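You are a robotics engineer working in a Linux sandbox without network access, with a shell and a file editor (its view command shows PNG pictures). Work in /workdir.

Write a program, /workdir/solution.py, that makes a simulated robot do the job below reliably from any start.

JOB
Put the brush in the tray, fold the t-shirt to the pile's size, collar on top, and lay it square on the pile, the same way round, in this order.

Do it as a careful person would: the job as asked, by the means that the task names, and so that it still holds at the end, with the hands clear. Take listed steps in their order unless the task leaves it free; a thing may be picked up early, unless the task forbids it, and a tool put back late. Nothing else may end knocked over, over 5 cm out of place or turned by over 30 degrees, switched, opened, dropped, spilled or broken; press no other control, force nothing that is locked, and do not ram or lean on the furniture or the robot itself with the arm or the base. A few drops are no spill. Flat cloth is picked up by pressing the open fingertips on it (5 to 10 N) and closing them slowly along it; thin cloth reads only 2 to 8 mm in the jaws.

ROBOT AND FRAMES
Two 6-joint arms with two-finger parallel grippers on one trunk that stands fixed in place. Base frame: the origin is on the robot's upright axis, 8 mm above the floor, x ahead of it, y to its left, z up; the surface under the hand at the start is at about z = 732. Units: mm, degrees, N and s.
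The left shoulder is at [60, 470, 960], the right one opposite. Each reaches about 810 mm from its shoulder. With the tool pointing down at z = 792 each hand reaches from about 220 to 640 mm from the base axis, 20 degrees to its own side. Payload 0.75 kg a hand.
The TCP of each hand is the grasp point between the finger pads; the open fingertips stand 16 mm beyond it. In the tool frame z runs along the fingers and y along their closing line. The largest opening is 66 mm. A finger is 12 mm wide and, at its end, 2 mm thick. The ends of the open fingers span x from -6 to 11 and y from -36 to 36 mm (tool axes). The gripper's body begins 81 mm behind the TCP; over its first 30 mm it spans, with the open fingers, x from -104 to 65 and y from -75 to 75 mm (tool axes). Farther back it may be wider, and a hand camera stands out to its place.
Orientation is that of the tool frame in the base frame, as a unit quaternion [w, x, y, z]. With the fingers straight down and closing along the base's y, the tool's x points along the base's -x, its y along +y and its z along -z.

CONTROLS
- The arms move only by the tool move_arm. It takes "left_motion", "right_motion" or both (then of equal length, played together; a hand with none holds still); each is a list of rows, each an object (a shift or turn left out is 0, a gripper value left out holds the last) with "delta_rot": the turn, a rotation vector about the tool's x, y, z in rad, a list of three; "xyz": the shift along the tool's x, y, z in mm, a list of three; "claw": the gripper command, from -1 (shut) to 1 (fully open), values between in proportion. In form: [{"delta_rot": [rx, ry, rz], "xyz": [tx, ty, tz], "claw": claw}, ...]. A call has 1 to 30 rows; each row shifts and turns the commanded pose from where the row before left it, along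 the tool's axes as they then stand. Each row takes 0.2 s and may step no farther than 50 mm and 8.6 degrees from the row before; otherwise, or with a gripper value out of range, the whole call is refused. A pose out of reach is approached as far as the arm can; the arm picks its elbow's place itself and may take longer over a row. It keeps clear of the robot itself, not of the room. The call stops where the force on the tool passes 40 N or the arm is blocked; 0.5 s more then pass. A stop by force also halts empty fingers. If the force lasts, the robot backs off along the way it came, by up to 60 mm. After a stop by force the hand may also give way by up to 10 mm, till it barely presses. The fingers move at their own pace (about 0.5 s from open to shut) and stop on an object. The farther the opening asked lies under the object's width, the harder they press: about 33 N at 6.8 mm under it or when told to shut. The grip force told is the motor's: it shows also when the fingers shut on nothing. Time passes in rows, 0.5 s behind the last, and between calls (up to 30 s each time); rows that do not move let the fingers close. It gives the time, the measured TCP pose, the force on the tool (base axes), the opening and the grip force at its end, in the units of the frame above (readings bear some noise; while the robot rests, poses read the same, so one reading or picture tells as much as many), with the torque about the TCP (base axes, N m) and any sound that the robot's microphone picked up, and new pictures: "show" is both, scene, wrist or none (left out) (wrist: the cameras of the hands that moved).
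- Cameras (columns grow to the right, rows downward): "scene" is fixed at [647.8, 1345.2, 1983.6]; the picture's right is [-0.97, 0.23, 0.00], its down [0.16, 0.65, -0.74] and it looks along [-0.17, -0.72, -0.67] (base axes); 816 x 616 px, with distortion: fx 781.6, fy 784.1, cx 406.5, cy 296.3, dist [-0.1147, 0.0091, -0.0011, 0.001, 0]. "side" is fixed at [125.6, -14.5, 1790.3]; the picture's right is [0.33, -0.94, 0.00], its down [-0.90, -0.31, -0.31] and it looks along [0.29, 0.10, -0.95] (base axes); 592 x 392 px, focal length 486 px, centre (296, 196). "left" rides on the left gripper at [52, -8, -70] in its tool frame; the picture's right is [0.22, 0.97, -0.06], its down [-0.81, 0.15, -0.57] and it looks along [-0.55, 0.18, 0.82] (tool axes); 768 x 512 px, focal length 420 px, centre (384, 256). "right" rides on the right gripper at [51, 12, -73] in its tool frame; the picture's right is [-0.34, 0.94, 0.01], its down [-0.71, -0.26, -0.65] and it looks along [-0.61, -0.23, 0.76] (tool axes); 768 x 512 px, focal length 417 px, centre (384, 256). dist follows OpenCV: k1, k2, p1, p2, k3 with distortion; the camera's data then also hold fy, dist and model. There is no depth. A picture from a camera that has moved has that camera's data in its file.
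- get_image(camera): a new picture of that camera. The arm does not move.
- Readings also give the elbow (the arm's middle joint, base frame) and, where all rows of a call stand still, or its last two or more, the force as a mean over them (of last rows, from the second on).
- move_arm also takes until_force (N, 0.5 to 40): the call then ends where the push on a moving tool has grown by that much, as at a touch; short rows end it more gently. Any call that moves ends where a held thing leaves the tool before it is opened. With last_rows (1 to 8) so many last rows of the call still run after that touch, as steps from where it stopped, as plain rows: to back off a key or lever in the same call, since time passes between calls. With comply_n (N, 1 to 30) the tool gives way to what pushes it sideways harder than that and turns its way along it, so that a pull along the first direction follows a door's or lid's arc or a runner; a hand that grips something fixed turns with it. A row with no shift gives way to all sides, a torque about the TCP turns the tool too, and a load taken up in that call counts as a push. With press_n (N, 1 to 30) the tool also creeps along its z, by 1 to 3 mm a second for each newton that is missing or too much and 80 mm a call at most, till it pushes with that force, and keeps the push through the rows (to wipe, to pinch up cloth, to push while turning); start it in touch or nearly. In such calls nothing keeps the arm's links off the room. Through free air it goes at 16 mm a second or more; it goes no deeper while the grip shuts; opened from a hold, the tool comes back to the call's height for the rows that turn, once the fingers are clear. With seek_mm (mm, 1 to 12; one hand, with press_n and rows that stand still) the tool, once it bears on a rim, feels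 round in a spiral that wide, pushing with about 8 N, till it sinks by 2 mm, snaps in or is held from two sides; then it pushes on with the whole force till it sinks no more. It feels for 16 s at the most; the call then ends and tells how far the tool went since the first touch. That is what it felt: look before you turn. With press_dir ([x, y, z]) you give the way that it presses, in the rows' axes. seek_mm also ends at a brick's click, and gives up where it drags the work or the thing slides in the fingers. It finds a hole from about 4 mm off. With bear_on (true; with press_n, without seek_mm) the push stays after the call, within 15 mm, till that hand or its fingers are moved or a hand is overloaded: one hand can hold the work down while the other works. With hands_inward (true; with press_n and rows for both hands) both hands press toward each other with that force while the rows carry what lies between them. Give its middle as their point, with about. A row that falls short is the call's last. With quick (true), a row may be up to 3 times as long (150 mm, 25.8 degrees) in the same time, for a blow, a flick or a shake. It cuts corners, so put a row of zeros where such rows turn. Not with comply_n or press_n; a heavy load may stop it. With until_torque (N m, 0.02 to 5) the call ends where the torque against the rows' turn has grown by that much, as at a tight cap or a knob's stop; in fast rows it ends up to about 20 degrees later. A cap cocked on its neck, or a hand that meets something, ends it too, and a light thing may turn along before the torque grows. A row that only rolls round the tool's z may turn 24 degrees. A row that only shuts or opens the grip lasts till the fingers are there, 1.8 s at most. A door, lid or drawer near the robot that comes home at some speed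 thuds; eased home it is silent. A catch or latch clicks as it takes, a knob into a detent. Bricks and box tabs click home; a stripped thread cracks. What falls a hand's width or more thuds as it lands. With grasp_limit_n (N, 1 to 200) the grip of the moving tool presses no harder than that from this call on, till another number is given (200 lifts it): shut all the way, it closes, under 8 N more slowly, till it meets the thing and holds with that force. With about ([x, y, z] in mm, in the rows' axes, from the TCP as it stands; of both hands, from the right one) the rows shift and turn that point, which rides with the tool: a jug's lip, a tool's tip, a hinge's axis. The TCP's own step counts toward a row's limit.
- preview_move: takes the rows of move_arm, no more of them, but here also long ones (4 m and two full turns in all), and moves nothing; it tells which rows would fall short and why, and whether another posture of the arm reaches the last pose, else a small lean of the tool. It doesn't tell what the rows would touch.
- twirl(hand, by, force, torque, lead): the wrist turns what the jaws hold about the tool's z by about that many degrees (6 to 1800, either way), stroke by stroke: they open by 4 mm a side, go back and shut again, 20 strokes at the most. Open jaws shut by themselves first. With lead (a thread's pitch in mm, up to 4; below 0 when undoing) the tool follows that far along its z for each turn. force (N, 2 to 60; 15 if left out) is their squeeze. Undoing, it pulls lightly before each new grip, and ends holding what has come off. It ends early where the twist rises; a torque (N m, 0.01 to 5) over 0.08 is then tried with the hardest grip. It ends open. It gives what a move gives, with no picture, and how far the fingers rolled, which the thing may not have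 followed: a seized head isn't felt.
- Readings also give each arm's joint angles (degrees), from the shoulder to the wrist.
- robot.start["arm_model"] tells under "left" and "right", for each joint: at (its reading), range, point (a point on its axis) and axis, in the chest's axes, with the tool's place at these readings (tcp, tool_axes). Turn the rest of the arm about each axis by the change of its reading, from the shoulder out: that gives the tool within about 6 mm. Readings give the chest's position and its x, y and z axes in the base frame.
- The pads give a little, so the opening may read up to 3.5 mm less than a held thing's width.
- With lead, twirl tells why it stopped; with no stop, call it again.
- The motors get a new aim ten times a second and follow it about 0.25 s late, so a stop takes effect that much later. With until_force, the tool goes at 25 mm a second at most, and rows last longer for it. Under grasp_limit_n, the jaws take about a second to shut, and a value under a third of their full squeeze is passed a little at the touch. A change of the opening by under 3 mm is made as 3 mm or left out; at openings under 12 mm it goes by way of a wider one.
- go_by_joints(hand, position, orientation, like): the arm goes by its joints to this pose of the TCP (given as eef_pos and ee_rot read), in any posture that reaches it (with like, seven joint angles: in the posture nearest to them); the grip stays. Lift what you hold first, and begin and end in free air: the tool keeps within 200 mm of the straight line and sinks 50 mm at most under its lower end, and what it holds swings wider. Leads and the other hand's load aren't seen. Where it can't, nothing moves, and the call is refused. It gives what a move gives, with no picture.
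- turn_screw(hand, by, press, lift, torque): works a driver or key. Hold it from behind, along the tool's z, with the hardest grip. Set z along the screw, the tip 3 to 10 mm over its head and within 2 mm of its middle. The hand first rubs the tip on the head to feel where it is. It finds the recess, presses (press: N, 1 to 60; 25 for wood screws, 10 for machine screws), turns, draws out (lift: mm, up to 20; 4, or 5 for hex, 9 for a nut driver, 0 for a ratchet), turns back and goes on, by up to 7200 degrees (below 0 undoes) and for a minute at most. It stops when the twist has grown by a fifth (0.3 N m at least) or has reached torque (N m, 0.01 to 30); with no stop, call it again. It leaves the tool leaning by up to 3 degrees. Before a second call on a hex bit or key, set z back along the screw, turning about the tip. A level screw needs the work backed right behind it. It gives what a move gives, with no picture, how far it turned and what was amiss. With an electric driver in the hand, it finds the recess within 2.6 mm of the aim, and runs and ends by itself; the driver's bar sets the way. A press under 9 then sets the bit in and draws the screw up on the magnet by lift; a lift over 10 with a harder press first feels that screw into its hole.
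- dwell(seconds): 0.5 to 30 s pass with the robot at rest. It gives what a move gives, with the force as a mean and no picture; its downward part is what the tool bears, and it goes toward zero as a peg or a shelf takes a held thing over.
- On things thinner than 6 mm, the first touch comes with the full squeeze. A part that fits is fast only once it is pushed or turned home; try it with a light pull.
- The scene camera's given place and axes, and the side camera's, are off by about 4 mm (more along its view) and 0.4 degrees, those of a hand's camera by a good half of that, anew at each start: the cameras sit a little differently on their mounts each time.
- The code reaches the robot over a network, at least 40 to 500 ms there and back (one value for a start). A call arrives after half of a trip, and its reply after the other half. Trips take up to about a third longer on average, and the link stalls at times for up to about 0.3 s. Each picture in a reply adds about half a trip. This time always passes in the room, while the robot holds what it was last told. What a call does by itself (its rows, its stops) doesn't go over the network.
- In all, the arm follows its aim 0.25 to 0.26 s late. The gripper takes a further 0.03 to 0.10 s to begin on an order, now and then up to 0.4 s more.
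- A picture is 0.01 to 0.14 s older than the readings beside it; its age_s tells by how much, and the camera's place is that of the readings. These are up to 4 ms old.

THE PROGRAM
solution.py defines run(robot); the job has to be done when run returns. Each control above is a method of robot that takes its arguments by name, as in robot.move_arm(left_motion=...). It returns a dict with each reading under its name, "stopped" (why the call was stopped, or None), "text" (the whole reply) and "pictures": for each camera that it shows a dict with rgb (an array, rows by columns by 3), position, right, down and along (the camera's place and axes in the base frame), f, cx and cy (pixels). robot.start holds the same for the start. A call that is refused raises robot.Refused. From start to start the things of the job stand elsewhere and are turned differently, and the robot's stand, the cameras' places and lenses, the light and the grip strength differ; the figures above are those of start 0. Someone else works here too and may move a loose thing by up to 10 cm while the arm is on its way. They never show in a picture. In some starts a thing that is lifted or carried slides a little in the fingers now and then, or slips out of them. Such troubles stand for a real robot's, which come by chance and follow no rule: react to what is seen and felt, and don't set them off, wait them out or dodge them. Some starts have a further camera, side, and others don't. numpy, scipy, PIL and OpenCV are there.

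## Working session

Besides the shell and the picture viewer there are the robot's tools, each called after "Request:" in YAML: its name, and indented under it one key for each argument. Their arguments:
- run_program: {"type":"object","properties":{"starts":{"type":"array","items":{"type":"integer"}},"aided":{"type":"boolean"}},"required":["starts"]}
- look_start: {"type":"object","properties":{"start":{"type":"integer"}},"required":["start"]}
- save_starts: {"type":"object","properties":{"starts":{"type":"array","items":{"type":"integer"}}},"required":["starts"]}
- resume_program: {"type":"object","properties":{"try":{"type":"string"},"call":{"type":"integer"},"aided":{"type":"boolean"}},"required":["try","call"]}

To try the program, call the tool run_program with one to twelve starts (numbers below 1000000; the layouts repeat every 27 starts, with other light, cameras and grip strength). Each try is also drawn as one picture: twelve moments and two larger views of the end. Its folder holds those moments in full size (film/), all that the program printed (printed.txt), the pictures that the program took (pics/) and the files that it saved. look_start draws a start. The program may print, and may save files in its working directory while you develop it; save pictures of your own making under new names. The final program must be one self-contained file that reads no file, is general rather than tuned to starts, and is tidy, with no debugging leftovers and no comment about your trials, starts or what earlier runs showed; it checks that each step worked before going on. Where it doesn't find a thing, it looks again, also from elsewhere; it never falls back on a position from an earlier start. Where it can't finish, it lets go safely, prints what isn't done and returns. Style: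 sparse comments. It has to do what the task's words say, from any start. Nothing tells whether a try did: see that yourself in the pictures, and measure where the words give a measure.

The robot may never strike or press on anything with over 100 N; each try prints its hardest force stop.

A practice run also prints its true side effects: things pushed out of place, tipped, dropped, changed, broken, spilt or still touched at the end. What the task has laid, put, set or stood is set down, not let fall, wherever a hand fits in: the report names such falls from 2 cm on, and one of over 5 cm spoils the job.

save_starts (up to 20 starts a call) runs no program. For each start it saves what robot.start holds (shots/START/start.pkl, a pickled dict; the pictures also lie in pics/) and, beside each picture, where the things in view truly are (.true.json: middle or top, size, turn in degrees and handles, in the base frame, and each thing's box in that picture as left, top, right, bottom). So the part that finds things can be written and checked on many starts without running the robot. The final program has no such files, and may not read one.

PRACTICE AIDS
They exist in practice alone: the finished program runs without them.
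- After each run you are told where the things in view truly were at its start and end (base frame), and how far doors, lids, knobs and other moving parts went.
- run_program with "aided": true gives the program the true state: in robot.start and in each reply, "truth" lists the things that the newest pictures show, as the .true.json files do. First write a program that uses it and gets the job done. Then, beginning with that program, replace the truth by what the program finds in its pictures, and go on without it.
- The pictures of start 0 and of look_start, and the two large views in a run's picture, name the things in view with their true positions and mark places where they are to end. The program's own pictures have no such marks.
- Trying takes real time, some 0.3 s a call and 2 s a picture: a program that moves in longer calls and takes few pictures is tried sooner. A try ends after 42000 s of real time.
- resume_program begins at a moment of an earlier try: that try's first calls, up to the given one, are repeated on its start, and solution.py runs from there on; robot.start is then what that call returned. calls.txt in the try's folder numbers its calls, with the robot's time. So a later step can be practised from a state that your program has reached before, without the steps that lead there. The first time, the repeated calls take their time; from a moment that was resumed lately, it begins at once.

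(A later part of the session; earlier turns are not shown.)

Request:
run_program:
  starts: [109,111,112,117,118,120,125,131]
  aided: true

```text
start 109: the program ran to its end; ended at 413 s after 270 calls; force stops 0; side effects: none; picture: runs/051_start109/film.png
truly, at the start (base frame, mm): brush middle [708.0, -141.0, 763.0], turned 135.0 degrees; tray top [243.0, 384.0, 747.0], turned -89.0 degrees; blue work t-shirt middle [383.0, 56.0, 748.0], its own corners (two of the hem, then the upper outer ends) [[243.0, -160.0, 745.0], [236.0, 268.0, 746.0], [343.0, 375.0, 746.0], [355.0, -263.0, 746.0]], the middle of its top edge [235.0, 54.0, 752.0], 59% lying open; tray middle [243.0, 384.0, 755.0], turned -89.0 degrees; folded blue work t-shirt middle [355.0, -410.0, 775.0], turned -85.0 degrees; folded blue work t-shirt middle [372.0, -416.0, 754.0], turned -88.0 degrees
truly, at the end (base frame, mm): brush middle [244.0, 378.0, 767.0], turned 1.0 degrees; tray top [243.0, 384.0, 747.0], turned -89.0 degrees; blue work t-shirt middle [353.0, -406.0, 796.0], its own corners (two of the hem, then the upper outer ends) [[478.0, -380.0, 787.0], [486.0, -456.0, 787.0], [377.0, -350.0, 795.0], [400.0, -452.0, 787.0]], the middle of its top edge [501.0, -403.0, 789.0], 29% lying open; folded blue work t-shirt middle [355.0, -404.0, 775.0], turned -86.0 degrees; folded blue work t-shirt middle [367.0, -418.0, 754.0], turned -103.0 degrees; tray middle [243.0, 384.0, 755.0], turned -89.0 degrees; glasses case middle [603.0, -514.0, 768.0], turned -80.0 degrees; glasses case middle [695.0, -518.0, 815.0], turned 4.0 degrees

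start 111: the program ran to its end; ended at 346 s after 224 calls; force stops 0; side effects: none; picture: runs/051_start111/film.png
truly, at the start (base frame, mm): brush middle [577.0, -223.0, 753.0], turned 88.0 degrees; tray top [246.0, 360.0, 741.0], turned -88.0 degrees; blue work t-shirt middle [393.0, 35.0, 741.0], its own corners (two of the hem, then the upper outer ends) [[258.0, -184.0, 738.0], [241.0, 244.0, 739.0], [346.0, 353.0, 739.0], [371.0, -285.0, 739.0]], the middle of its top edge [245.0, 30.0, 745.0], 59% lying open; tray middle [246.0, 360.0, 749.0], turned -88.0 degrees
truly, at the end (base frame, mm): brush middle [248.0, 357.0, 758.0], turned 2.0 degrees; tray top [246.0, 360.0, 741.0], turned -88.0 degrees; blue work t-shirt middle [424.0, -460.0, 789.0], its own corners (two of the hem, then the upper outer ends) [[559.0, -419.0, 778.0], [564.0, -483.0, 780.0], [448.0, -398.0, 789.0], [477.0, -504.0, 780.0]], the middle of its top edge [570.0, -442.0, 787.0], 29% lying open; folded blue work t-shirt middle [423.0, -460.0, 768.0], turned -77.0 degrees; folded blue work t-shirt middle [434.0, -458.0, 747.0], turned -81.0 degrees; tray middle [246.0, 360.0, 749.0], turned -88.0 degrees; glasses case middle [636.0, -546.0, 755.0], turned -91.0 degrees

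start 112: the program ran to its end; ended at 334 s after 230 calls; force stops 0; side effects: none; picture: runs/051_start112/film.png
truly, at the start (base frame, mm): brush middle [686.0, -326.0, 764.0], turned -107.0 degrees; tray top [243.0, 352.0, 751.0], turned -90.0 degrees; blue work t-shirt middle [377.0, 22.0, 752.0], its own corners (two of the hem, then the upper outer ends) [[233.0, -192.0, 749.0], [234.0, 237.0, 750.0], [343.0, 341.0, 750.0], [343.0, -297.0, 750.0]], the middle of its top edge [229.0, 22.0, 756.0], 59% lying open; tray middle [243.0, 352.0, 759.0], turned -90.0 degrees; folded blue work t-shirt middle [379.0, -457.0, 779.0], turned -96.0 degrees; folded blue work t-shirt middle [390.0, -474.0, 758.0], turned -99.0 degrees
truly, at the end (base frame, mm): brush middle [242.0, 346.0, 769.0], turned 179.0 degrees; tray top [243.0, 352.0, 751.0], turned -90.0 degrees; blue work t-shirt middle [381.0, -451.0, 802.0], its own corners (two of the hem, then the upper outer ends) [[523.0, -443.0, 791.0], [489.0, -505.0, 791.0], [405.0, -391.0, 812.0], [410.0, -513.0, 791.0]], the middle of its top edge [524.0, -472.0, 794.0], 26% lying open; folded blue work t-shirt middle [388.0, -452.0, 779.0], turned -95.0 degrees; folded blue work t-shirt middle [397.0, -467.0, 758.0], turned -98.0 degrees; tray middle [243.0, 352.0, 759.0], turned -90.0 degrees; glasses case middle [592.0, -563.0, 766.0], turned -104.0 degrees; glasses case middle [678.0, -558.0, 817.0], turned 177.0 degrees

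start 117: the program ran to its end; ended at 312 s after 217 calls; force stops 0; side effects: none; picture: runs/051_start117/film.png
truly, at the start (base frame, mm): brush middle [624.0, -437.0, 747.0], turned -13.0 degrees; tray top [315.0, 177.0, 735.0], turned -96.0 degrees; blue work t-shirt middle [411.0, -166.0, 735.0], its own corners (two of the hem, then the upper outer ends) [[244.0, -363.0, 732.0], [293.0, 63.0, 733.0], [413.0, 155.0, 734.0], [341.0, -479.0, 734.0]], the middle of its top edge [264.0, -149.0, 739.0], 59% lying open; folded blue work t-shirt middle [320.0, -656.0, 762.0], turned -97.0 degrees; folded blue work t-shirt middle [331.0, -669.0, 741.0], turned -100.0 degrees; glasses case middle [647.0, -750.0, 804.0], turned -5.0 degrees; glasses case middle [550.0, -763.0, 749.0], turned -109.0 degrees; ear plug carton middle [805.0, -549.0, 761.0], turned -95.0 degrees; tray middle [315.0, 177.0, 743.0], turned -96.0 degrees; spray bottle middle [787.0, -259.0, 865.0], turned -56.0 degrees; ear plug carton middle [787.0, -666.0, 761.0], turned -93.0 degrees; glasses case middle [708.0, -773.0, 749.0], turned -94.0 degrees; ear plug carton middle [782.0, -751.0, 761.0], turned -96.0 degrees
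truly, at the end (base frame, mm): brush middle [316.0, 174.0, 752.0], turned -7.0 degrees; tray top [315.0, 177.0, 735.0], turned -96.0 degrees; blue work t-shirt middle [314.0, -649.0, 786.0], its own corners (two of the hem, then the upper outer ends) [[450.0, -621.0, 774.0], [434.0, -702.0, 774.0], [315.0, -604.0, 782.0], [352.0, -699.0, 774.0]], the middle of its top edge [459.0, -650.0, 781.0], 27% lying open; folded blue work t-shirt middle [323.0, -638.0, 762.0], turned -88.0 degrees; tray middle [315.0, 177.0, 743.0], turned -96.0 degrees; folded blue work t-shirt middle [339.0, -638.0, 741.0], turned -90.0 degrees

start 118: the program ran to its end; ended at 346 s after 251 calls; force stops 0; side effects: none; picture: runs/051_start118/film.png
truly, at the start (base frame, mm): brush middle [669.0, -159.0, 761.0], turned 153.0 degrees; tray top [251.0, 372.0, 747.0], turned -89.0 degrees; blue work t-shirt middle [393.0, 45.0, 746.0], its own corners (two of the hem, then the upper outer ends) [[254.0, -172.0, 744.0], [244.0, 256.0, 744.0], [351.0, 364.0, 745.0], [366.0, -274.0, 745.0]], the middle of its top edge [244.0, 42.0, 750.0], 59% lying open; tray middle [251.0, 372.0, 755.0], turned -89.0 degrees
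truly, at the end (base frame, mm): brush middle [250.0, 363.0, 766.0], turned 2.0 degrees; tray top [251.0, 372.0, 747.0], turned -89.0 degrees; blue work t-shirt middle [369.0, -449.0, 796.0], its own corners (two of the hem, then the upper outer ends) [[503.0, -399.0, 786.0], [486.0, -478.0, 786.0], [381.0, -386.0, 798.0], [406.0, -497.0, 786.0]], the middle of its top edge [512.0, -427.0, 791.0], 27% lying open; folded blue work t-shirt middle [376.0, -441.0, 774.0], turned -79.0 degrees; folded blue work t-shirt middle [383.0, -437.0, 752.0], turned -83.0 degrees; tray middle [251.0, 372.0, 755.0], turned -89.0 degrees; glasses case middle [602.0, -506.0, 760.0], turned -71.0 degrees

start 120: the program ran to its end; ended at 85 s after 76 calls; force stops 0; side effects: none; picture: runs/051_start120/film.png
truly, at the start (base frame, mm): brush middle [660.0, -376.0, 755.0], turned 53.0 degrees; tray top [310.0, 334.0, 741.0], turned -90.0 degrees; blue work t-shirt middle [445.0, 4.0, 742.0], its own corners (two of the hem, then the upper outer ends) [[302.0, -211.0, 739.0], [301.0, 218.0, 740.0], [409.0, 323.0, 740.0], [412.0, -315.0, 740.0]], the middle of its top edge [296.0, 4.0, 746.0], 59% lying open; tray middle [310.0, 334.0, 749.0], turned -90.0 degrees; folded blue work t-shirt middle [410.0, -492.0, 769.0], turned -88.0 degrees; folded blue work t-shirt middle [423.0, -501.0, 748.0], turned -91.0 degrees
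truly, at the end (base frame, mm): brush middle [314.0, 328.0, 759.0], turned -180.0 degrees; tray top [310.0, 334.0, 741.0], turned -90.0 degrees; blue work t-shirt middle [445.0, 4.0, 742.0], its own corners (two of the hem, then the upper outer ends) [[302.0, -211.0, 739.0], [301.0, 218.0, 739.0], [409.0, 323.0, 739.0], [412.0, -315.0, 739.0]], the middle of its top edge [296.0, 4.0, 746.0], 59% lying open; folded blue work t-shirt middle [410.0, -492.0, 769.0], turned -88.0 degrees; folded blue work t-shirt middle [423.0, -501.0, 748.0], turned -91.0 degrees; tray middle [310.0, 334.0, 749.0], turned -90.0 degrees

start 125: the program crashed; ended at 245 s after 138 calls; force stops 0; side effects: tee pile was pushed out of place; picture: runs/051_start125/film.png
truly, at the start (base frame, mm): brush middle [678.0, -126.0, 762.0], turned -148.0 degrees; tray top [306.0, 395.0, 748.0], turned -88.0 degrees; blue work t-shirt middle [451.0, 70.0, 748.0], its own corners (two of the hem, then the upper outer ends) [[315.0, -149.0, 746.0], [301.0, 279.0, 746.0], [406.0, 387.0, 747.0], [428.0, -250.0, 747.0]], the middle of its top edge [303.0, 65.0, 752.0], 59% lying open; tray middle [306.0, 395.0, 756.0], turned -88.0 degrees; folded blue work t-shirt middle [443.0, -417.0, 776.0], turned -78.0 degrees; folded blue work t-shirt middle [459.0, -417.0, 754.0], turned -80.0 degrees
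truly, at the end (base frame, mm): brush middle [313.0, 393.0, 766.0], turned -178.0 degrees; tray top [306.0, 395.0, 748.0], turned -88.0 degrees; blue work t-shirt middle [576.0, 95.0, 757.0], its own corners (two of the hem, then the upper outer ends) [[547.0, -35.0, 745.0], [506.0, -29.0, 745.0], [618.0, 44.0, 760.0], [497.0, 71.0, 745.0]], the middle of its top edge [545.0, -47.0, 756.0], 27% lying open; tray middle [306.0, 395.0, 757.0], turned -88.0 degrees; folded blue work t-shirt middle [511.0, -288.0, 776.0], turned -133.0 degrees; folded blue work t-shirt middle [512.0, -303.0, 754.0], turned -135.0 degrees; glasses case middle [671.0, -517.0, 762.0], turned -114.0 degrees
solution.py:1350: RuntimeWarning: invalid value encountered in arccos
  NOTE(self, "stroke", None, (), np.array(contact[:3]), round(norm((expected - place)[:2])), "to", expected.round(), "lean", round(np.degrees(np.arccos(-path[0].axes[2, 2]))))
Traceback (most recent call last):
  File "solution.py", line 1566, in run
    try: getattr(job, step)()
         ~~~~~~~~~~~~~~~~~~^^
  File "solution.py", line 1361, in fetch_pile
    self.slide_pile(self.dock - (0, 0, 90))
    ~~~~~~~~~~~~~~~^^^^^^^^^^^^^^^^^^^^^^^^
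  File "solution.py", line 1350, in slide_pile
    NOTE(self, "stroke", None, (), np.array(contact[:3]), round(norm((expected - place)[:2])), "to", expected.round(), "lean", round(np.degrees(np.arccos(-path[0].axes[2, 2]))))
                                                                                                                               ~~~~~^^^^^^^^^^^^^^^^^^^^^^^^^^^^^^^^^^^^^^^^^^^^
ValueError: cannot convert float NaN to integer

start 131: the program ran to its end; ended at 112 s after 70 calls; force stops 0; side effects: none; picture: runs/051_start131/film.png
truly, at the start (base frame, mm): brush middle [681.0, -227.0, 753.0], turned 46.0 degrees; tray top [234.0, 288.0, 739.0], turned -87.0 degrees; blue work t-shirt middle [385.0, -35.0, 739.0], its own corners (two of the hem, then the upper outer ends) [[252.0, -256.0, 736.0], [230.0, 172.0, 737.0], [334.0, 282.0, 737.0], [367.0, -355.0, 737.0]], the middle of its top edge [236.0, -43.0, 743.0], 59% lying open; tray middle [234.0, 288.0, 746.0], turned -87.0 degrees; folded blue work t-shirt middle [410.0, -537.0, 766.0], turned -89.0 degrees; folded blue work t-shirt middle [422.0, -550.0, 745.0], turned -92.0 degrees
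truly, at the end (base frame, mm): brush middle [229.0, 282.0, 757.0], turned 3.0 degrees; tray top [234.0, 288.0, 739.0], turned -87.0 degrees; blue work t-shirt middle [385.0, -35.0, 739.0], its own corners (two of the hem, then the upper outer ends) [[252.0, -256.0, 736.0], [230.0, 171.0, 737.0], [334.0, 282.0, 737.0], [367.0, -355.0, 737.0]], the middle of its top edge [236.0, -43.0, 743.0], 59% lying open; folded blue work t-shirt middle [410.0, -537.0, 766.0], turned -89.0 degrees; folded blue work t-shirt middle [422.0, -550.0, 745.0], turned -92.0 degrees; spray bottle middle [755.0, -83.0, 869.0], turned -35.0 degrees; glasses case middle [622.0, -616.0, 753.0], turned -98.0 degrees
```

```bash
cd /workdir && cat runs/051_start120/notes.txt | tail -20; echo ------; cat runs/051_start131/notes.txt | tail -20; echo -----; cat runs/051_start120/printed.txt | tail; cat runs/051_start131/printed.txt | tail; wc src/*.py
```

```text
== survey #19 t=22/38 zt+4 s[-5  0  0][305 651] p[-5  4  1][290 221] b[-8  4  0] t[-3 -1  0]
grasp   #27 t=32/45 r e[0 5 -1] F[-4 0 1] w40.7 g33
brush   #38 t=44/94 right -10 0.4 zt+4 s[-5 1 0][305 651] p[-5 4 1][290 221] b[-4 0 0] t[-3 -1 0]
grasp   #46 t=58/114 l e[0 2 -2] F[-7 13 1] w40.3 g33
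TROUBLE stow_brush the brush is not to be seen
------
== survey #16 t=24/26 zt+7 s[-5 -1  0][306 652] p[-6  1  0][290 222] b[-5  2  2] t[-3 -2  0]
brush   #22 t=35/36 right None 3.7 zt+7 s[-5 -1 0][306 652] p[-6 1 0][291 222] b[-3 -4 0] t[-3 -2 0]
grasp   #29 t=48/44 r e[1 -3 -3] F[-10 -4 3] w43.7 g26
brush   #39 t=63/105 right 25 3.8 zt+7 s[-5 -1 0][306 652] p[-6 1 0][291 222] b[-4 1 1] t[-3 -2 0]
grasp   #46 t=79/120 l e[3 2 1] F[-8 14 2] w42.8 g26
TROUBLE stow_brush the brush is not to be seen
-----
  179  1018  7223 src/a_geom.py
  180  1437 10021 src/b_plan.py
  196  1189  9704 src/c_arms.py
  339  2238 18542 src/d_eyes.py
  569  3358 30757 src/e_job.py
 1463  9240 76247 total
```

```bash
cd /workdir && cat src/e_job.py
```

```text
# ---------------------------------------------------------------- the job

FIXED = ("scene", "side")
VIEWING = np.array([down(*angles) for angles in itertools.product(range(0, 360, 15), range(-30, 31, 10), range(-30, 31, 15))])
GRASPING = np.array(list(itertools.product((0, 180), range(-30, 56, 5), range(-35, 36, 5), (0, 20, 40))))
GRASP_AXES = np.array([down(*angles) for angles in GRASPING[:, :3]])


class Job:
    def __init__(self, robot):
        self.robot, self.scene = robot, Scene()
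        self.arms = Arms(robot, self.scene.belief)
        self.lenses, self.obstacles = {}, {}
        self.right_limit, self.pile = -600.0, PILE
        self.clutter = np.zeros(FLOOR_PLAN.shape[:2], bool)
        self.clear = self.home = self.spot = self.dock = None
        self.under_stack = (0, 0, 0)

    # ---- looking and getting about

    def view(self, name, picture):
        on_hand = (self.arms.reading(name), self.arms.width(name)) if name in HANDS else ()
        view = View(self.scene.belief, name, picture, *on_hand)
        if name in self.scene.palettes:
            view.classify(*self.scene.palettes[name])
        if on_hand:
            tip, axes = on_hand[0]
            self.lenses[name] = (view.position - tip) @ axes, view.axes @ (0, -0.17, 0.985) @ axes
        return view

    def look(self, *cameras):
        cameras = [c for c in cameras if c != "side" or c in self.robot.start["pictures"]]
        return [self.view(c, self.robot.get_image(camera=c)["pictures"][c]) for c in cameras]

    def hazards(self):
        """The table, the unknown room beyond its right end, and the things found on it."""
        table, off_clutter = self.scene.table, room_map(self.clutter)

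        def surroundings(points):
            height = points[..., 2] - table
            return (cramp(2 * np.minimum(height, points[..., 1] - self.right_limit))
                    + 4 * cramp(np.maximum(off_clutter(points[..., :2]) - 15, height - 220), 0))
        return [surroundings, *(box(*o) for o in self.obstacles.values())]

    def fly(self, goals, height=130, width=None):
        if not self.arms.fly(goals, self.scene.table + height, self.hazards(), width):
            raise Trouble("an arm is held up on its way")

    def vantage(self, hand, target, distance):
        """A pose from which the hand's camera looks down on target."""
        lens, sight = self.lenses[hand]
        tips = point(target, self.scene.table) - VIEWING @ (lens + distance * sight)
        slant = np.degrees(np.arccos(np.clip(-(VIEWING @ sight)[:, 2], -1, 1)))
        change = np.degrees(Rotation.from_matrix(self.arms.aim(hand).axes.T @ VIEWING).magnitude())
        costs = strain(hand, tips, VIEWING, self.hazards()) + (slant / 18) ** 2 + (change / 90) ** 2
        if costs.min() > UNFIT:
            easy = SHOULDER[hand][:2] + (380, -100 * SIDE[hand])
            return self.vantage(hand, easy + 0.8 * (target[:2] - easy), 0.95 * distance + 15)
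        return Pose(tips[costs.argmin()], VIEWING[costs.argmin()])

    def look_down(self, targets, distance, *cameras):
        self.fly({h: self.vantage(h, target, distance) for h, target in targets.items()}, width=OPEN)
        return self.look(*targets, *cameras)

    def park(self, *hands):
        self.fly({h: Pose(np.array([370, 400 * SIDE[h], self.scene.table + 300]), down(-65 * SIDE[h])) for h in hands}, width=OPEN)

    def stand_aside(self):
        """Takes the left arm out of the fixed cameras' sight of the pile."""
        self.fly({"left": Pose(np.array([340, 480, self.scene.table + 170]), down(-30))})

    def easiest(self, hand, tips, axes, extra=0):
        costs = strain(hand, np.broadcast_to(tips, axes.shape[:-1]), axes, self.hazards()) + extra
        return costs.min(), costs.argmin()

    def approach(self, goals):
        """Brings both hands to neighbouring poses, each from its own side."""
        self.fly({h: Pose(goal.tip + (0, 130 * SIDE[h], 70), goal.axes) for h, goal in goals.items()}, width=OPEN)
        if not self.arms.follow({h: [raised(goal, 40), goal] for h, goal in goals.items()}):
            self.arms.move(goals, step=20)

    def hunt(self, shape, views, hand, targets, **how):
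        """Finds a shape in the views, adding views of the targets for as long as it does not show."""
        for target in targets:
            if self.scene.find(shape, views, **how):
                return
            views += self.look_down({hand: target}, 400, *FIXED)
        if not self.scene.find(shape, views, **how):
            raise Trouble(f"the {shape.name} is not to be seen")

    def has_moved(self, shape, views, besides=()):
        """Judged coarsely, since the hands hide much of the thing; if so, it is found anew."""
        scene, before = self.scene, self.scene.place(shape)
        where = dict(near=before, besides=besides, angles=before[2] + np.arange(-48, 49, 8))
        (score, now), (old_score, _) = (scene.search(shape, views, within=r, **where) for r in (150, 8))
        return score > max(0.7, old_score + 0.15) and norm((now - before)[:2]) > 18 and scene.find(shape, views, **where)

    @staticmethod
    def sweep(hand):
        return [SHOULDER[hand][:2] + r * heading(-SIDE[hand] * a) for r, a in ((330, 30), (400, -5), (580, 10), (600, 35))]

    def survey(self):
        scene = self.scene
        views = [self.view(*item) for item in self.robot.start["pictures"].items()]
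        self.park(*HANDS)
        views += self.look(*HANDS, *FIXED)
        scene.learn_colours(views)
        wide = (50, 35, 25, 16, 10, 6, 4, 4)
        score, shirt = scene.search(SHIRT, views, angles=range(0, 360, 10))
        if score < 0.4:
            shirt = np.array([420, 0, 180])
        views += self.look_down({h: shirt[:2] + (0, 240 * SIDE[h]) for h in HANDS}, 400, *FIXED)
        self.fly({h: Pose(point(shirt[:2] + (-70, 230 * SIDE[h]), scene.table + 170), turn("y", -35) @ down(-90 * SIDE[h], -5))
                  for h in HANDS})
        views += self.look(*HANDS)
        scene.learn_colours(views)
        self.hunt(SHIRT, views, "right", self.sweep("right"), gates=wide, angles=range(0, 360, 6))
        self.hunt(PILE, views, "right", self.sweep("right"), besides=[SHIRT], turns=(0, 180))
        self.hunt(TRAY, views, "left", self.sweep("left"), near=SHOULDER["left"], within=560)
        self.right_limit = scene.outline(PILE)[:, 1].min() - 75
        views += self.look_down({"left": scene.place(TRAY), "right": scene.place(PILE)}, 380, *FIXED)
        self.hunt(PILE, views, "right", [], besides=[SHIRT], turns=(0, 180))
        scene.refine(TRAY, views[-4:])
        self.hunt(BRUSH, views, "right", self.sweep("right")[::-1])
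        self.clear, self.clutter = scene.chart(views)

    # ---- the brush

    def brush_grasp(self, hand, floor):
        """Only the right hand may take the brush off its middle; the left has to fit it into the tray."""
        place, (yaw, pitch, roll, nearer) = self.scene.place(BRUSH), GRASPING.T
        axes = turn("z", place[2]) @ GRASP_AXES
        tips = np.insert(place[:2] - nearer[:, None] * heading(place[2] + yaw), 2, floor + 26, -1) + 8 * axes[..., 2]
        cost, i = self.easiest(hand, tips, axes, (pitch / 22) ** 2 + (roll / 12) ** 2 + nearer * (0.4 if hand == "right" else UNFIT))
        return cost, Pose(tips[i], axes[i]), pitch[i]

    def holds_brush(self, hand):
        return 25 < self.arms.width(hand) < 56

    def floor_under(self, place):
        return self.scene.table + 7 * (nearest_on(self.scene.outline(SHIRT), place[None, :2])[0][0] > 0)

    def pick_brush(self, hand):
        """Gives the pitch at which the hand holds the brush, or None if it was not where it was expected."""
        arms, scene = self.arms, self.scene
        expected = scene.place(BRUSH)
        _, grasp, pitch = self.brush_grasp(hand, self.floor_under(expected))
        self.fly({hand: withdrawn(grasp, 85)}, 110, OPEN)
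        scene.find(BRUSH, self.look(hand), near=expected)
        off = scene.place(BRUSH) - expected
        if norm(off[:2]) > 20 or abs(wrap(off[2], 180)) > 12:
            return None
        grasp = Pose(grasp.tip + point(off, 0), turn("z", wrap(off[2], 180)) @ grasp.axes)
        for distance, step, within in ((30, 20, 3), (0, 12, 5)):
            if not arms.move({hand: withdrawn(grasp, distance)}, step=step):
                return None
            arms.settle({hand: withdrawn(grasp, distance)}, within)
        arms.grip(hand, 0)
        NOTE(self, "grasp", {hand: grasp})
        if self.holds_brush(hand):
            arms.move({hand: raised(grasp, 40)}, step=20)
        return pitch if self.holds_brush(hand) else None

    def tray_pose(self, hand, pitch):
        place = self.scene.place(TRAY)
        axes = np.array([down(place[2] + yaw, pitch) for yaw in (0, 180)])
        tips = point(place, self.scene.table + 30) + 8 * axes[..., 2]
        cost, i = self.easiest(hand, tips, axes)
        return Pose(tips[i], axes[i])

    def relay_pose(self, pitch):
        """Where to set the brush down for the left hand to take it upright."""
        options, hazards = [], self.hazards()
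        for x, y, yaw in itertools.product(range(340, 481, 20), range(-40, 121, 20), range(0, 91, 15)):
            spot, axes = np.array([x, y]), down(yaw, pitch)
            tip = point(spot, self.floor_under(spot) + 26) + 8 * axes[:, 2]
            cost = strain("right", tip, axes, hazards) + self.easiest("left", tip, np.array([down(yaw), down(yaw + 180)]))[0]
            cost += (norm(spot - self.scene.place(SHIRT)[:2]) / 150) ** 2 + (max(0, self.scene.place(SHIRT)[0] - 70 - x) / 25) ** 2
            options.append((cost + abs(abs(yaw) - 70) / 100, Pose(tip, axes)))
        return min(options, key=lambda o: o[0])[1]

    def carry_brush(self, hand, goal, height):
        self.arms.fly({hand: raised(goal, height)}, goal.tip[2] + height, self.hazards())
        return self.holds_brush(hand)

    def set_brush_down(self, hand, goal):
        arms = self.arms
        arms.settle({hand: raised(goal, 42)}, along=(1, 1, 0))
        arms.move({hand: raised(goal, 12)}, step=14)
        arms.touch_down({hand: goal}, 6, most=16)
        arms.grip(hand, arms.width(hand) + 14)
        arms.move({hand: withdrawn(goal, 70)}, step=25)

    def deliver_brush(self, hand, pitch):
        """The left hand takes the brush to the tray, the right hand to where the left can reach it."""
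        for _ in range(3):
            goal = self.tray_pose(hand, pitch) if hand == "left" else self.relay_pose(pitch)
            if not self.carry_brush(hand, goal, 42):
                return
            if hand == "right" or not self.has_moved(TRAY, self.look(hand, *FIXED)):
                break
        self.set_brush_down(hand, goal)

    def stow_brush(self):
        arms, scene = self.arms, self.scene
        for _ in range(10):
            costs = {h: self.brush_grasp(h, scene.table)[0] for h in HANDS}
            hand, other = HANDS if costs["left"] < max(4, costs["right"]) else HANDS[::-1]
            if SIDE[other] * arms.pose(other).tip[1] < 330:
                self.park(other)
            pitch = self.pick_brush(hand)
            if pitch is not None:
                self.deliver_brush(hand, pitch)
            views = self.look_down({hand: scene.place(BRUSH) if pitch is None else arms.pose(hand).tip}, 300, *FIXED)
            self.hunt(BRUSH, views, hand, self.sweep(hand))
            NOTE(self, "brush", None, (), hand, pitch, round(costs[hand], 1), errs(self))
            if hand == "left":
                scene.find(TRAY, views, near=scene.place(TRAY), holding=[BRUSH])
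            if nearest_on(scene.outline(TRAY), scene.outline(BRUSH))[0].min() > 0:
                self.obstacles["tray"] = scene.place(TRAY), scene.size(TRAY) / 2, scene.table + 45
                return
        raise Trouble("the brush does not end up in the tray")

    # ---- the t-shirt

    def room(self, *shapes):
        """Distances from the clutter and these things, and from the table's edges."""
        blocked = np.any([self.clutter] + [covered(self.scene.outline(shape)) for shape in (TRAY, *shapes)], 0)
        return room_map(blocked), room_map(~self.clear)

    def fold_line(self):
        return shifted(crosswise(self.scene.place(SHIRT)), -PINCH_LINE)

    def draw_shirt_over(self):
        """Finds the flat shirt, and slides it to the right until the right hand reaches its left fold line."""
        scene = self.scene
        for _ in range(4):
            self.park(*HANDS)
            self.hunt(SHIRT, self.look(*HANDS, *FIXED), "right", [scene.place(SHIRT)], near=scene.place(SHIRT),
                      besides=[PILE], angles=scene.place(SHIRT)[2] + np.arange(-24, 25, 6))
            lacking = norm(to_world(self.fold_line(), (0, -112)) - SHOULDER["right"][:2]) - 615
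            if lacking < 20:
                return
            spots = to_world(scene.place(SHIRT), [(0, 160), (0, 160 + 1.1 * lacking)])
            self.drag([Pose(point(spot, scene.table + 4), down(90)) for spot in spots], SHIRT, PILE, 6)
        raise Trouble("the t-shirt does not slide within reach")

    def choose_pinch(self):
        def cost(grips):
            return route(stations, grips, self.hazards())[0] + sum((112 - abs(g)) ** 2 for g in grips.values()) / 25 ** 2

        stations = first_fold(self.fold_line(), np.zeros(3), self.scene.table)[:3]
        return min(({"left": left, "right": right} for left in (112, 95, 80, 62) for right in (-112, -95)), key=cost)

    def first_route(self, spot, grips, facing_as=None):
        return route(first_fold(self.fold_line(), spot, self.scene.table), grips, self.hazards(), facing_as)

    def choose_places(self, grips):
        """Where to fold the shirt, and where to bring the pile, so that both hands reach both."""
        z, (room, inset), hazards = self.scene.table, self.room(), self.hazards()
        footprint = rectangle(2 * HALF_WIDTH + 10, 310, 20)
        rim = np.linspace(footprint, np.roll(footprint, 1, 0), 6).reshape(-1, 2)

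        def rated(xs, ys, angles, height, rows, least_inset):
            places = [np.array(p, float) for p in itertools.product(xs, ys, angles)]
            return [(route(stations_over(p, height, rows), EDGE_GRIPS, hazards)[0] + (30 / room(to_world(p, rim)).min()) ** 2, p)
                    for p in places if room(to_world(p, rim)).min() > 20 and inset(p[:2]) > least_inset]

        docks = rated(range(340, 501, 20), range(-240, -139, 25), (-12, 0, 12), self.scene.top(PILE), LAY[1::2], 90)
        spots = rated(range(450, 601, 30), range(70, 211, 28), range(-30, 31, 15), z, TAKE[1:] + LAY[3:4], 140)
        pairs, home = {}, self.scene.place(PILE)
        for (spot_cost, spot), (dock_cost, dock) in itertools.product(spots, docks):
            if gap_between(to_world(spot, footprint), to_world(dock, footprint)) > 35:
                cost = spot_cost + 2 * dock_cost - dock[2] / 15 + max(0, dock[0] + 40 - home[0]) / 20
                pairs.setdefault(tuple(spot), []).append((cost, spot, dock))
< truncated lines 278-292 >
...0] for x in (-6, 11) for y in (-1, 1)]) @ pose.axes.T

            def misfit(errors, table):
                swing, shift = misread(linkage(hand, *pose), errors)
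                return ((corners @ swing[2]).min() + shift[2] - table - thickness) / 1.5
            return (hand + " arm", "table"), misfit
        self.scene.belief.learn([[resting(h) for h in HANDS if self.arms.push(h) > 7]])

    def pinch(self, poses, force, least):
        """Presses both open hands on the shirt, shuts them slowly and lifts a little; tells whether both hold it."""
        arms, on_cloth = self.arms, {h: raised(p[1], 12) for h, p in poses.items()}
        above = {h: raised(p, 22) for h, p in on_cloth.items()}
        arms.move(above, width=OPEN)
        arms.settle(above)
        arms.touch_down(on_cloth, force)
        self.learn_height(1)
        widths = [54, 42, 30, 18, 6, 0, 0]
        arms.play({h: [raised(arms.command[h], 0.7 * (-1) ** k) for k in range(len(widths))] for h in HANDS}, widths)
        NOTE(self, "pinch", on_cloth)
        if self.holds_cloth(least) and arms.move({h: p[2] for h, p in poses.items()}, step=30) and self.holds_cloth(least):
            return True
        arms.move({h: raised(p, 10) for h, p in on_cloth.items()}, step=20)
        arms.play({h: [arms.command[h]] for h in HANDS}, [OPEN])
        return False

    def let_go(self, back):
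        """Opens the upper fingers off the cloth and draws the lower ones out backward."""
        arms = self.arms
        arms.play({h: [gaping(arms.command[h], by) for by in (12, 24)] for h in HANDS}, [22, 34])
        arms.carry({h: [moved(arms.aim(h), point(out * back, up)) for out, up in ((20, 10), (40, 35), (45, 90))]
                    for h in HANDS}, 25)

    def lower(self, poses):
        """Lays the hanging shirt down along these poses, the hands' sag made up for."""
        arms = self.arms
        sag = {h: np.clip(p[0].tip[2] - arms.pose(h).tip[2] - 6, -10, 20) for h, p in poses.items()}
        aims = {h: [raised(pose, sag[h] * np.clip((row[1] - 60) / 200, 0, 1)) for pose, row in zip(p, LAY)]
                for h, p in poses.items()}
        arms.move({h: p[0] for h, p in aims.items()})
        self.robot.dwell(seconds=0.5)
        NOTE(self, "lay", {h: p[0] for h, p in poses.items()}, FIXED[:1])
        arms.carry({h: p[1:] for h, p in aims.items()}, 21)
        arms.settle({h: p[-1] for h, p in poses.items()}, 4)
        NOTE(self, "laid", {h: p[-1] for h, p in poses.items()}, FIXED + HANDS)

    def lay(self, poses, place):
        """Carries the shirt through the rest of a route and leaves it at place."""
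        arms, top = self.arms, -len(LAY)
        arms.carry({h: p[:top + 1] for h, p in poses.items()}, 35)
        self.lower({h: p[top:] for h, p in poses.items()})
        held = self.holds_cloth()
        self.let_go(-heading(place[2]))
        if not held:
            raise Trouble("the t-shirt slipped from the fingers")

    def fold_shirt(self):
        scene = self.scene
        for force, least in ((12, 5), (15, 5), (18, 5), (20, 2)):
            self.draw_shirt_over()
            grips = self.choose_pinch()
            cost = self.choose_places(grips)
            NOTE(self, "plan", None, (), grips, self.spot, self.dock, round(cost, 1))
            if cost > 4 * UNFIT:
                raise Trouble("the t-shirt is out of reach")
            self.approach({h: p[0] for h, p in self.first_route(self.spot, grips)[1].items()})
            views = self.look(*HANDS, *FIXED)
            if self.has_moved(SHIRT, views, [PILE]):
                continue
            scene.refine(SHIRT, views[:2])
            if self.pinch(self.first_route(self.spot, grips, self.arms.command)[1], force, least):
                poses = self.first_route(self.spot, grips, self.arms.command)[1]
                self.lay({h: p[3:] for h, p in poses.items()}, self.spot)
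                return
        raise Trouble("the fingers get no hold of the t-shirt")

    def find_folded(self, views):
        self.hunt(FOLDED, views, "left", [self.spot + (0, 150, 0)], near=self.spot, within=120, besides=[PILE],
                  angles=self.spot[2] - 90 + np.arange(-24, 25, 6), gates=(25, 16, 10, 7, 6))

    def measure_folded(self):
        views = self.look_down({"left": self.spot, "right": self.scene.place(PILE)}, 450, *FIXED)
        self.find_folded(views)
        self.track_pile(self.scene.place(PILE), views)
        NOTE(self, "folded")

    # ---- the pile

    def pile_place(self):
        return shifted(self.scene.place(self.pile), *self.under_stack)

    def track_pile(self, expected, views=None, besides=(FOLDED,)):
        views = views or self.look_down({"right": expected}, 470, *FIXED)
        self.hunt(self.pile, views, "right", self.sweep("right")[:2], near=expected, within=200, besides=besides,
                  angles=expected[2] + np.arange(-42, 43, 7), least=0.45, gates=(20, 14, 8, 5, 4))

    def stroke_toll(self, way, z, besides):
        """Rates a millimetre of a stroke by the right hand's strain and the room left round the pile."""
        (room, inset), hazards = self.room(*besides), self.hazards()
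        tips = np.insert(FLOOR_PLAN[:150:5, :230:5, None], 2, z, -1).repeat(len(way.axes), 2)
        strains = np.dstack([(strain("right", tips, turn("z", angle) @ way.axes, hazards) + way.dislike).min(-1)
                             for angle in range(0, 361, 20)]).clip(0, 70)

        def toll(places, contacts):
            rim = to_world(places[..., None, :], RIM)
            x, y = np.moveaxis(to_world(places, contacts[..., :2]) - FLOOR_PLAN[0, 0], -1, 0) / (5 * CELL)
            lacks = [map_coordinates(strains, (x, y, (places[..., 2] + contacts[..., 2]) % 360 / 20), order=1, cval=70),
                     1.5 * (25 - room(rim).min(-1)), 80 - inset(places[..., :2]), DECK_FRONT + 6 - rim[..., 0].min(-1)]
            return (20 + (np.maximum(lacks, 0) ** 2).sum(0)) / 5000
        return toll

    def stroke_path(self, way, z, contact, places):
        """The cost and poses of the right hand on the moving pile, with room to come at it and to back off."""
        back = -way.run_up * heading(contact[2])
        places = np.vstack([shifted(places[0], *back), places, shifted(places[-1], *(0.8 * back))])
        tips = np.insert(to_world(places, contact[:2]), 2, z, -1)
        axes = turn("z", places[:, 2:] + contact[2]) @ way.axes[:, None]
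        costs = strain("right", np.broadcast_to(tips, axes.shape[:-1]), axes, self.hazards()).max(1) + way.dislike
        change = Rotation.from_matrix(self.arms.aim("right").axes.T @ axes[:, 0]).magnitude()
        best = np.argmin(costs + change ** 2 / 4)
        return costs[best], [Pose(*p) for p in zip(tips, axes[best])]

    def drag(self, path, shape=PILE, other=FOLDED, force=14):
        arms = self.arms
        self.fly({"right": raised(path[0], 22)}, 110, OPEN)
        arms.settle({"right": raised(path[0], 22)}, 5)
        if self.has_moved(shape, self.look("right", *FIXED), [other]):
            return False
        if arms.move({"right": raised(path[0], 3)}, step=10):
            arms.rub("right", [raised(p, 3) for p in path], force)
        return True

    def nudge(self, path):
        arms = self.arms
        self.fly({"right": raised(path[0], 30)}, 140, 8)
        arms.move({"right": raised(path[0], 3)}, step=10)
        arms.settle({"right": path[0]})
        if arms.pose("right").tip[2] < path[0].tip[2] + 10:
            cuts = np.linspace(1, len(path) - 1, 3 + int(norm(path[-2].tip - path[1].tip) / 100)).astype(int)
            arms.trace("right", [[glide(*path[:2], 0.6)]] + [path[a:b] for a, b in zip(cuts, cuts[1:])], 12)
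        end = moved(arms.pose("right"), path[-1].tip - path[-2].tip + 10 * UP)
        arms.carry({"right": [end, raised(end, 50), raised(end, 100)]}, 25)
        return True

    def next_stroke(self, course, way, z, failed):
        """The contact, the hand's path and the pile's next place, or nothing if it is best left as it lies."""
        place, best, stroke = self.pile_place(), 0, None
        for gain, contact, length in course.strokes(place):
            if gain > best and tuple(contact) not in failed:
                places = slid(place, contact, np.linspace(0, length, 12))
                cost, path = self.stroke_path(way, z, contact, places)
                if gain - cost / 25 > best:
                    best, stroke = gain - cost / 25, (tuple(contact), path, places[-1])
        return stroke

    def slide_pile(self, goal):
        scene, failed = self.scene, set()
        act, way, z, besides = ((self.drag, DRAGGING, scene.top(PILE), [FOLDED]) if self.pile is PILE
                                else (self.nudge, PUSHING, scene.table + 6, []))
        course = Course(self.pile_place(), goal, way.contacts, self.stroke_toll(way, z, besides))
        for _ in range(14):
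            place, stroke = self.pile_place(), self.next_stroke(course, way, z, failed)
            if not stroke or len(failed) > 3:
                return
            contact, path, expected = stroke
            NOTE(self, "stroke", None, (), np.array(contact[:3]), round(norm((expected - place)[:2])), "to", expected.round(), "lean", round(np.degrees(np.arccos(-path[0].axes[2, 2]))))
            if act(path) and self.home is None:
                self.home = place
            self.track_pile(expected, besides=besides)
            budged = norm((self.pile_place() - place)[:2]) > norm((expected - place)[:2]) / 4
            failed = set() if budged else failed | {contact}
            NOTE(self, "tracked")

    def fetch_pile(self):
        """Only the right hand reaches the pile where it lies, and laying the shirt takes both."""
        self.stand_aside()
        self.slide_pile(self.dock - (0, 0, 90))
        self.park("right")
        self.scene.refine(PILE, self.look_down({"left": self.scene.place(PILE)}, 400, "right"))
        NOTE(self, "tracked")

    def second_route(self, facing_as=None):
        scene = self.scene
        half, taper = scene.size(FOLDED)[1] / 2, scene.belief[FOLDED.name][6]
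        spot = shifted(shifted(crosswise(scene.place(FOLDED)), -half, 0, -np.degrees(half * taper / 140)), HALF_WIDTH)
        goal = crosswise(scene.place(PILE))
        hazards = self.hazards() + [box(scene.place(PILE), scene.size(PILE) / 2, scene.top(PILE))]
        return route(second_fold(spot, goal, scene.table, scene.top(PILE)), EDGE_GRIPS, hazards, facing_as)

    def take_edge(self, poses, deeper, least):
        """Slides the lower fingers under the folded shirt's near edge and lifts it; tells whether both hold it."""
        arms, ahead = self.arms, heading(crosswise(self.scene.place(FOLDED))[2])
        inside = {h: gaping(moved(p[2], point(deeper * ahead, -deeper / 3)), 48) for h, p in poses.items()}
        outside = {h: moved(p, point(-(42 + deeper) * ahead, 0)) for h, p in inside.items()}
        arms.move({h: raised(p, 16) for h, p in outside.items()}, step=25, width=56)
        arms.move({h: raised(p, 2) for h, p in outside.items()}, step=7)
        arms.settle(outside, 2.5)
        arms.move(inside, step=9)
        NOTE(self, "in2", inside)
        widths = [44, 32, 20, 8, 0]
        arms.play({h: [raised(gaping(arms.command[h], max(w, 8) - 56), 1.5 * (w == 0)) for w in widths] for h in HANDS}, widths)
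        NOTE(self, "shut2", {h: p[2] for h, p in poses.items()})
        if self.holds_cloth(least) and arms.move({h: p[3] for h, p in poses.items()}, step=30) and self.holds_cloth(least):
            return True
        arms.move({h: raised(p[2], 8) for h, p in poses.items()}, step=15)
        self.let_go(-ahead)
        return False

    def stack_shirt(self):
        scene = self.scene
        for deeper, least in ((0, 4), (4, 4), (8, 4), (12, 2)):
            cost, poses = self.second_route()
            NOTE(self, "plan2", None, (), round(cost, 1))
            if cost > 4 * UNFIT:
                raise Trouble("the pile is out of the left hand's reach")
            self.approach({h: p[0] for h, p in poses.items()})
            scene.refine(FOLDED, self.look(*HANDS), (10, 6))
            poses = self.second_route(self.arms.command)[1]
            if self.take_edge(poses, deeper, least):
                self.lay({h: p[4:] for h, p in poses.items()}, crosswise(scene.place(PILE)))
                self.park(*HANDS)
                NOTE(self, "stacked", None, FIXED)
                return
            self.park(*HANDS)
            views = self.look_down({"left": self.spot}, 400, "right", *FIXED)
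            self.find_folded(views)
            self.track_pile(scene.place(PILE), views)
        raise Trouble("the fingers get no hold of the folded t-shirt")

    def check_stack(self):
        scene, self.pile = self.scene, STACK
        self.stand_aside()
        self.track_pile(scene.place(PILE), besides=())
        NOTE(self, "tracked")
        bare, covered_now = scene.place(PILE), scene.place(STACK)
        shift, turned = to_local(covered_now, bare[:2]), wrap(bare[2] - covered_now[2])
        self.under_stack = np.clip([*shift, turned], (-25, -25, -6), (25, 25, 6))
        if abs(shift).max() > 25 or abs(turned) > 12 or (scene.size(STACK) - scene.size(PILE)).max() > 40:
            raise Trouble("the t-shirt does not lie square on the pile")

    def return_pile(self):
        if self.home is not None:
            self.slide_pile(self.home)
            off = self.pile_place() - self.home
            if norm(off[:2]) > 45 or abs(wrap(off[2])) > 25:
                raise Trouble("the pile does not go back to its place")

    def leave_off(self):
        """Sets down whatever the hands hold, and takes them clear."""
        arms = self.arms
        holding = {h: arms.aim(h) for h in HANDS if 2 < arms.width(h) < 56 and arms.state[h + "_finger_force"] > 2}
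        if holding:
            low = {h: raised(p, min(0, self.scene.table + 85 - p.tip[2])) for h, p in holding.items()}
            arms.touch_down(low, 8, most=min(p.tip[2] for p in low.values()) - self.scene.table - 18)
            arms.play({h: [arms.command[h]] for h in holding}, [OPEN])
        self.park(*HANDS)


def run(robot):
    job = Job(robot)

    def done(aim, *steps):
        try:
            for step in steps:
                step()
        except (Trouble, robot.Refused) as problem:
            print(f"Not done: {aim} ({problem}).")
            return False
        return True

    stages = [("putting the brush in the tray", job.survey, job.stow_brush),
              ("folding the t-shirt", job.fold_shirt, job.measure_folded),
              ("laying it on the pile", job.fetch_pile, job.stack_shirt, job.check_stack)]
    for i, (_, *steps) in enumerate(stages):
        if not done(", ".join(stage[0] for stage in stages[i:]), *steps):
            done("letting go", job.leave_off)
            break
    done("sliding the pile back", job.return_pile)
    done("taking the hands clear", job.leave_off)
```

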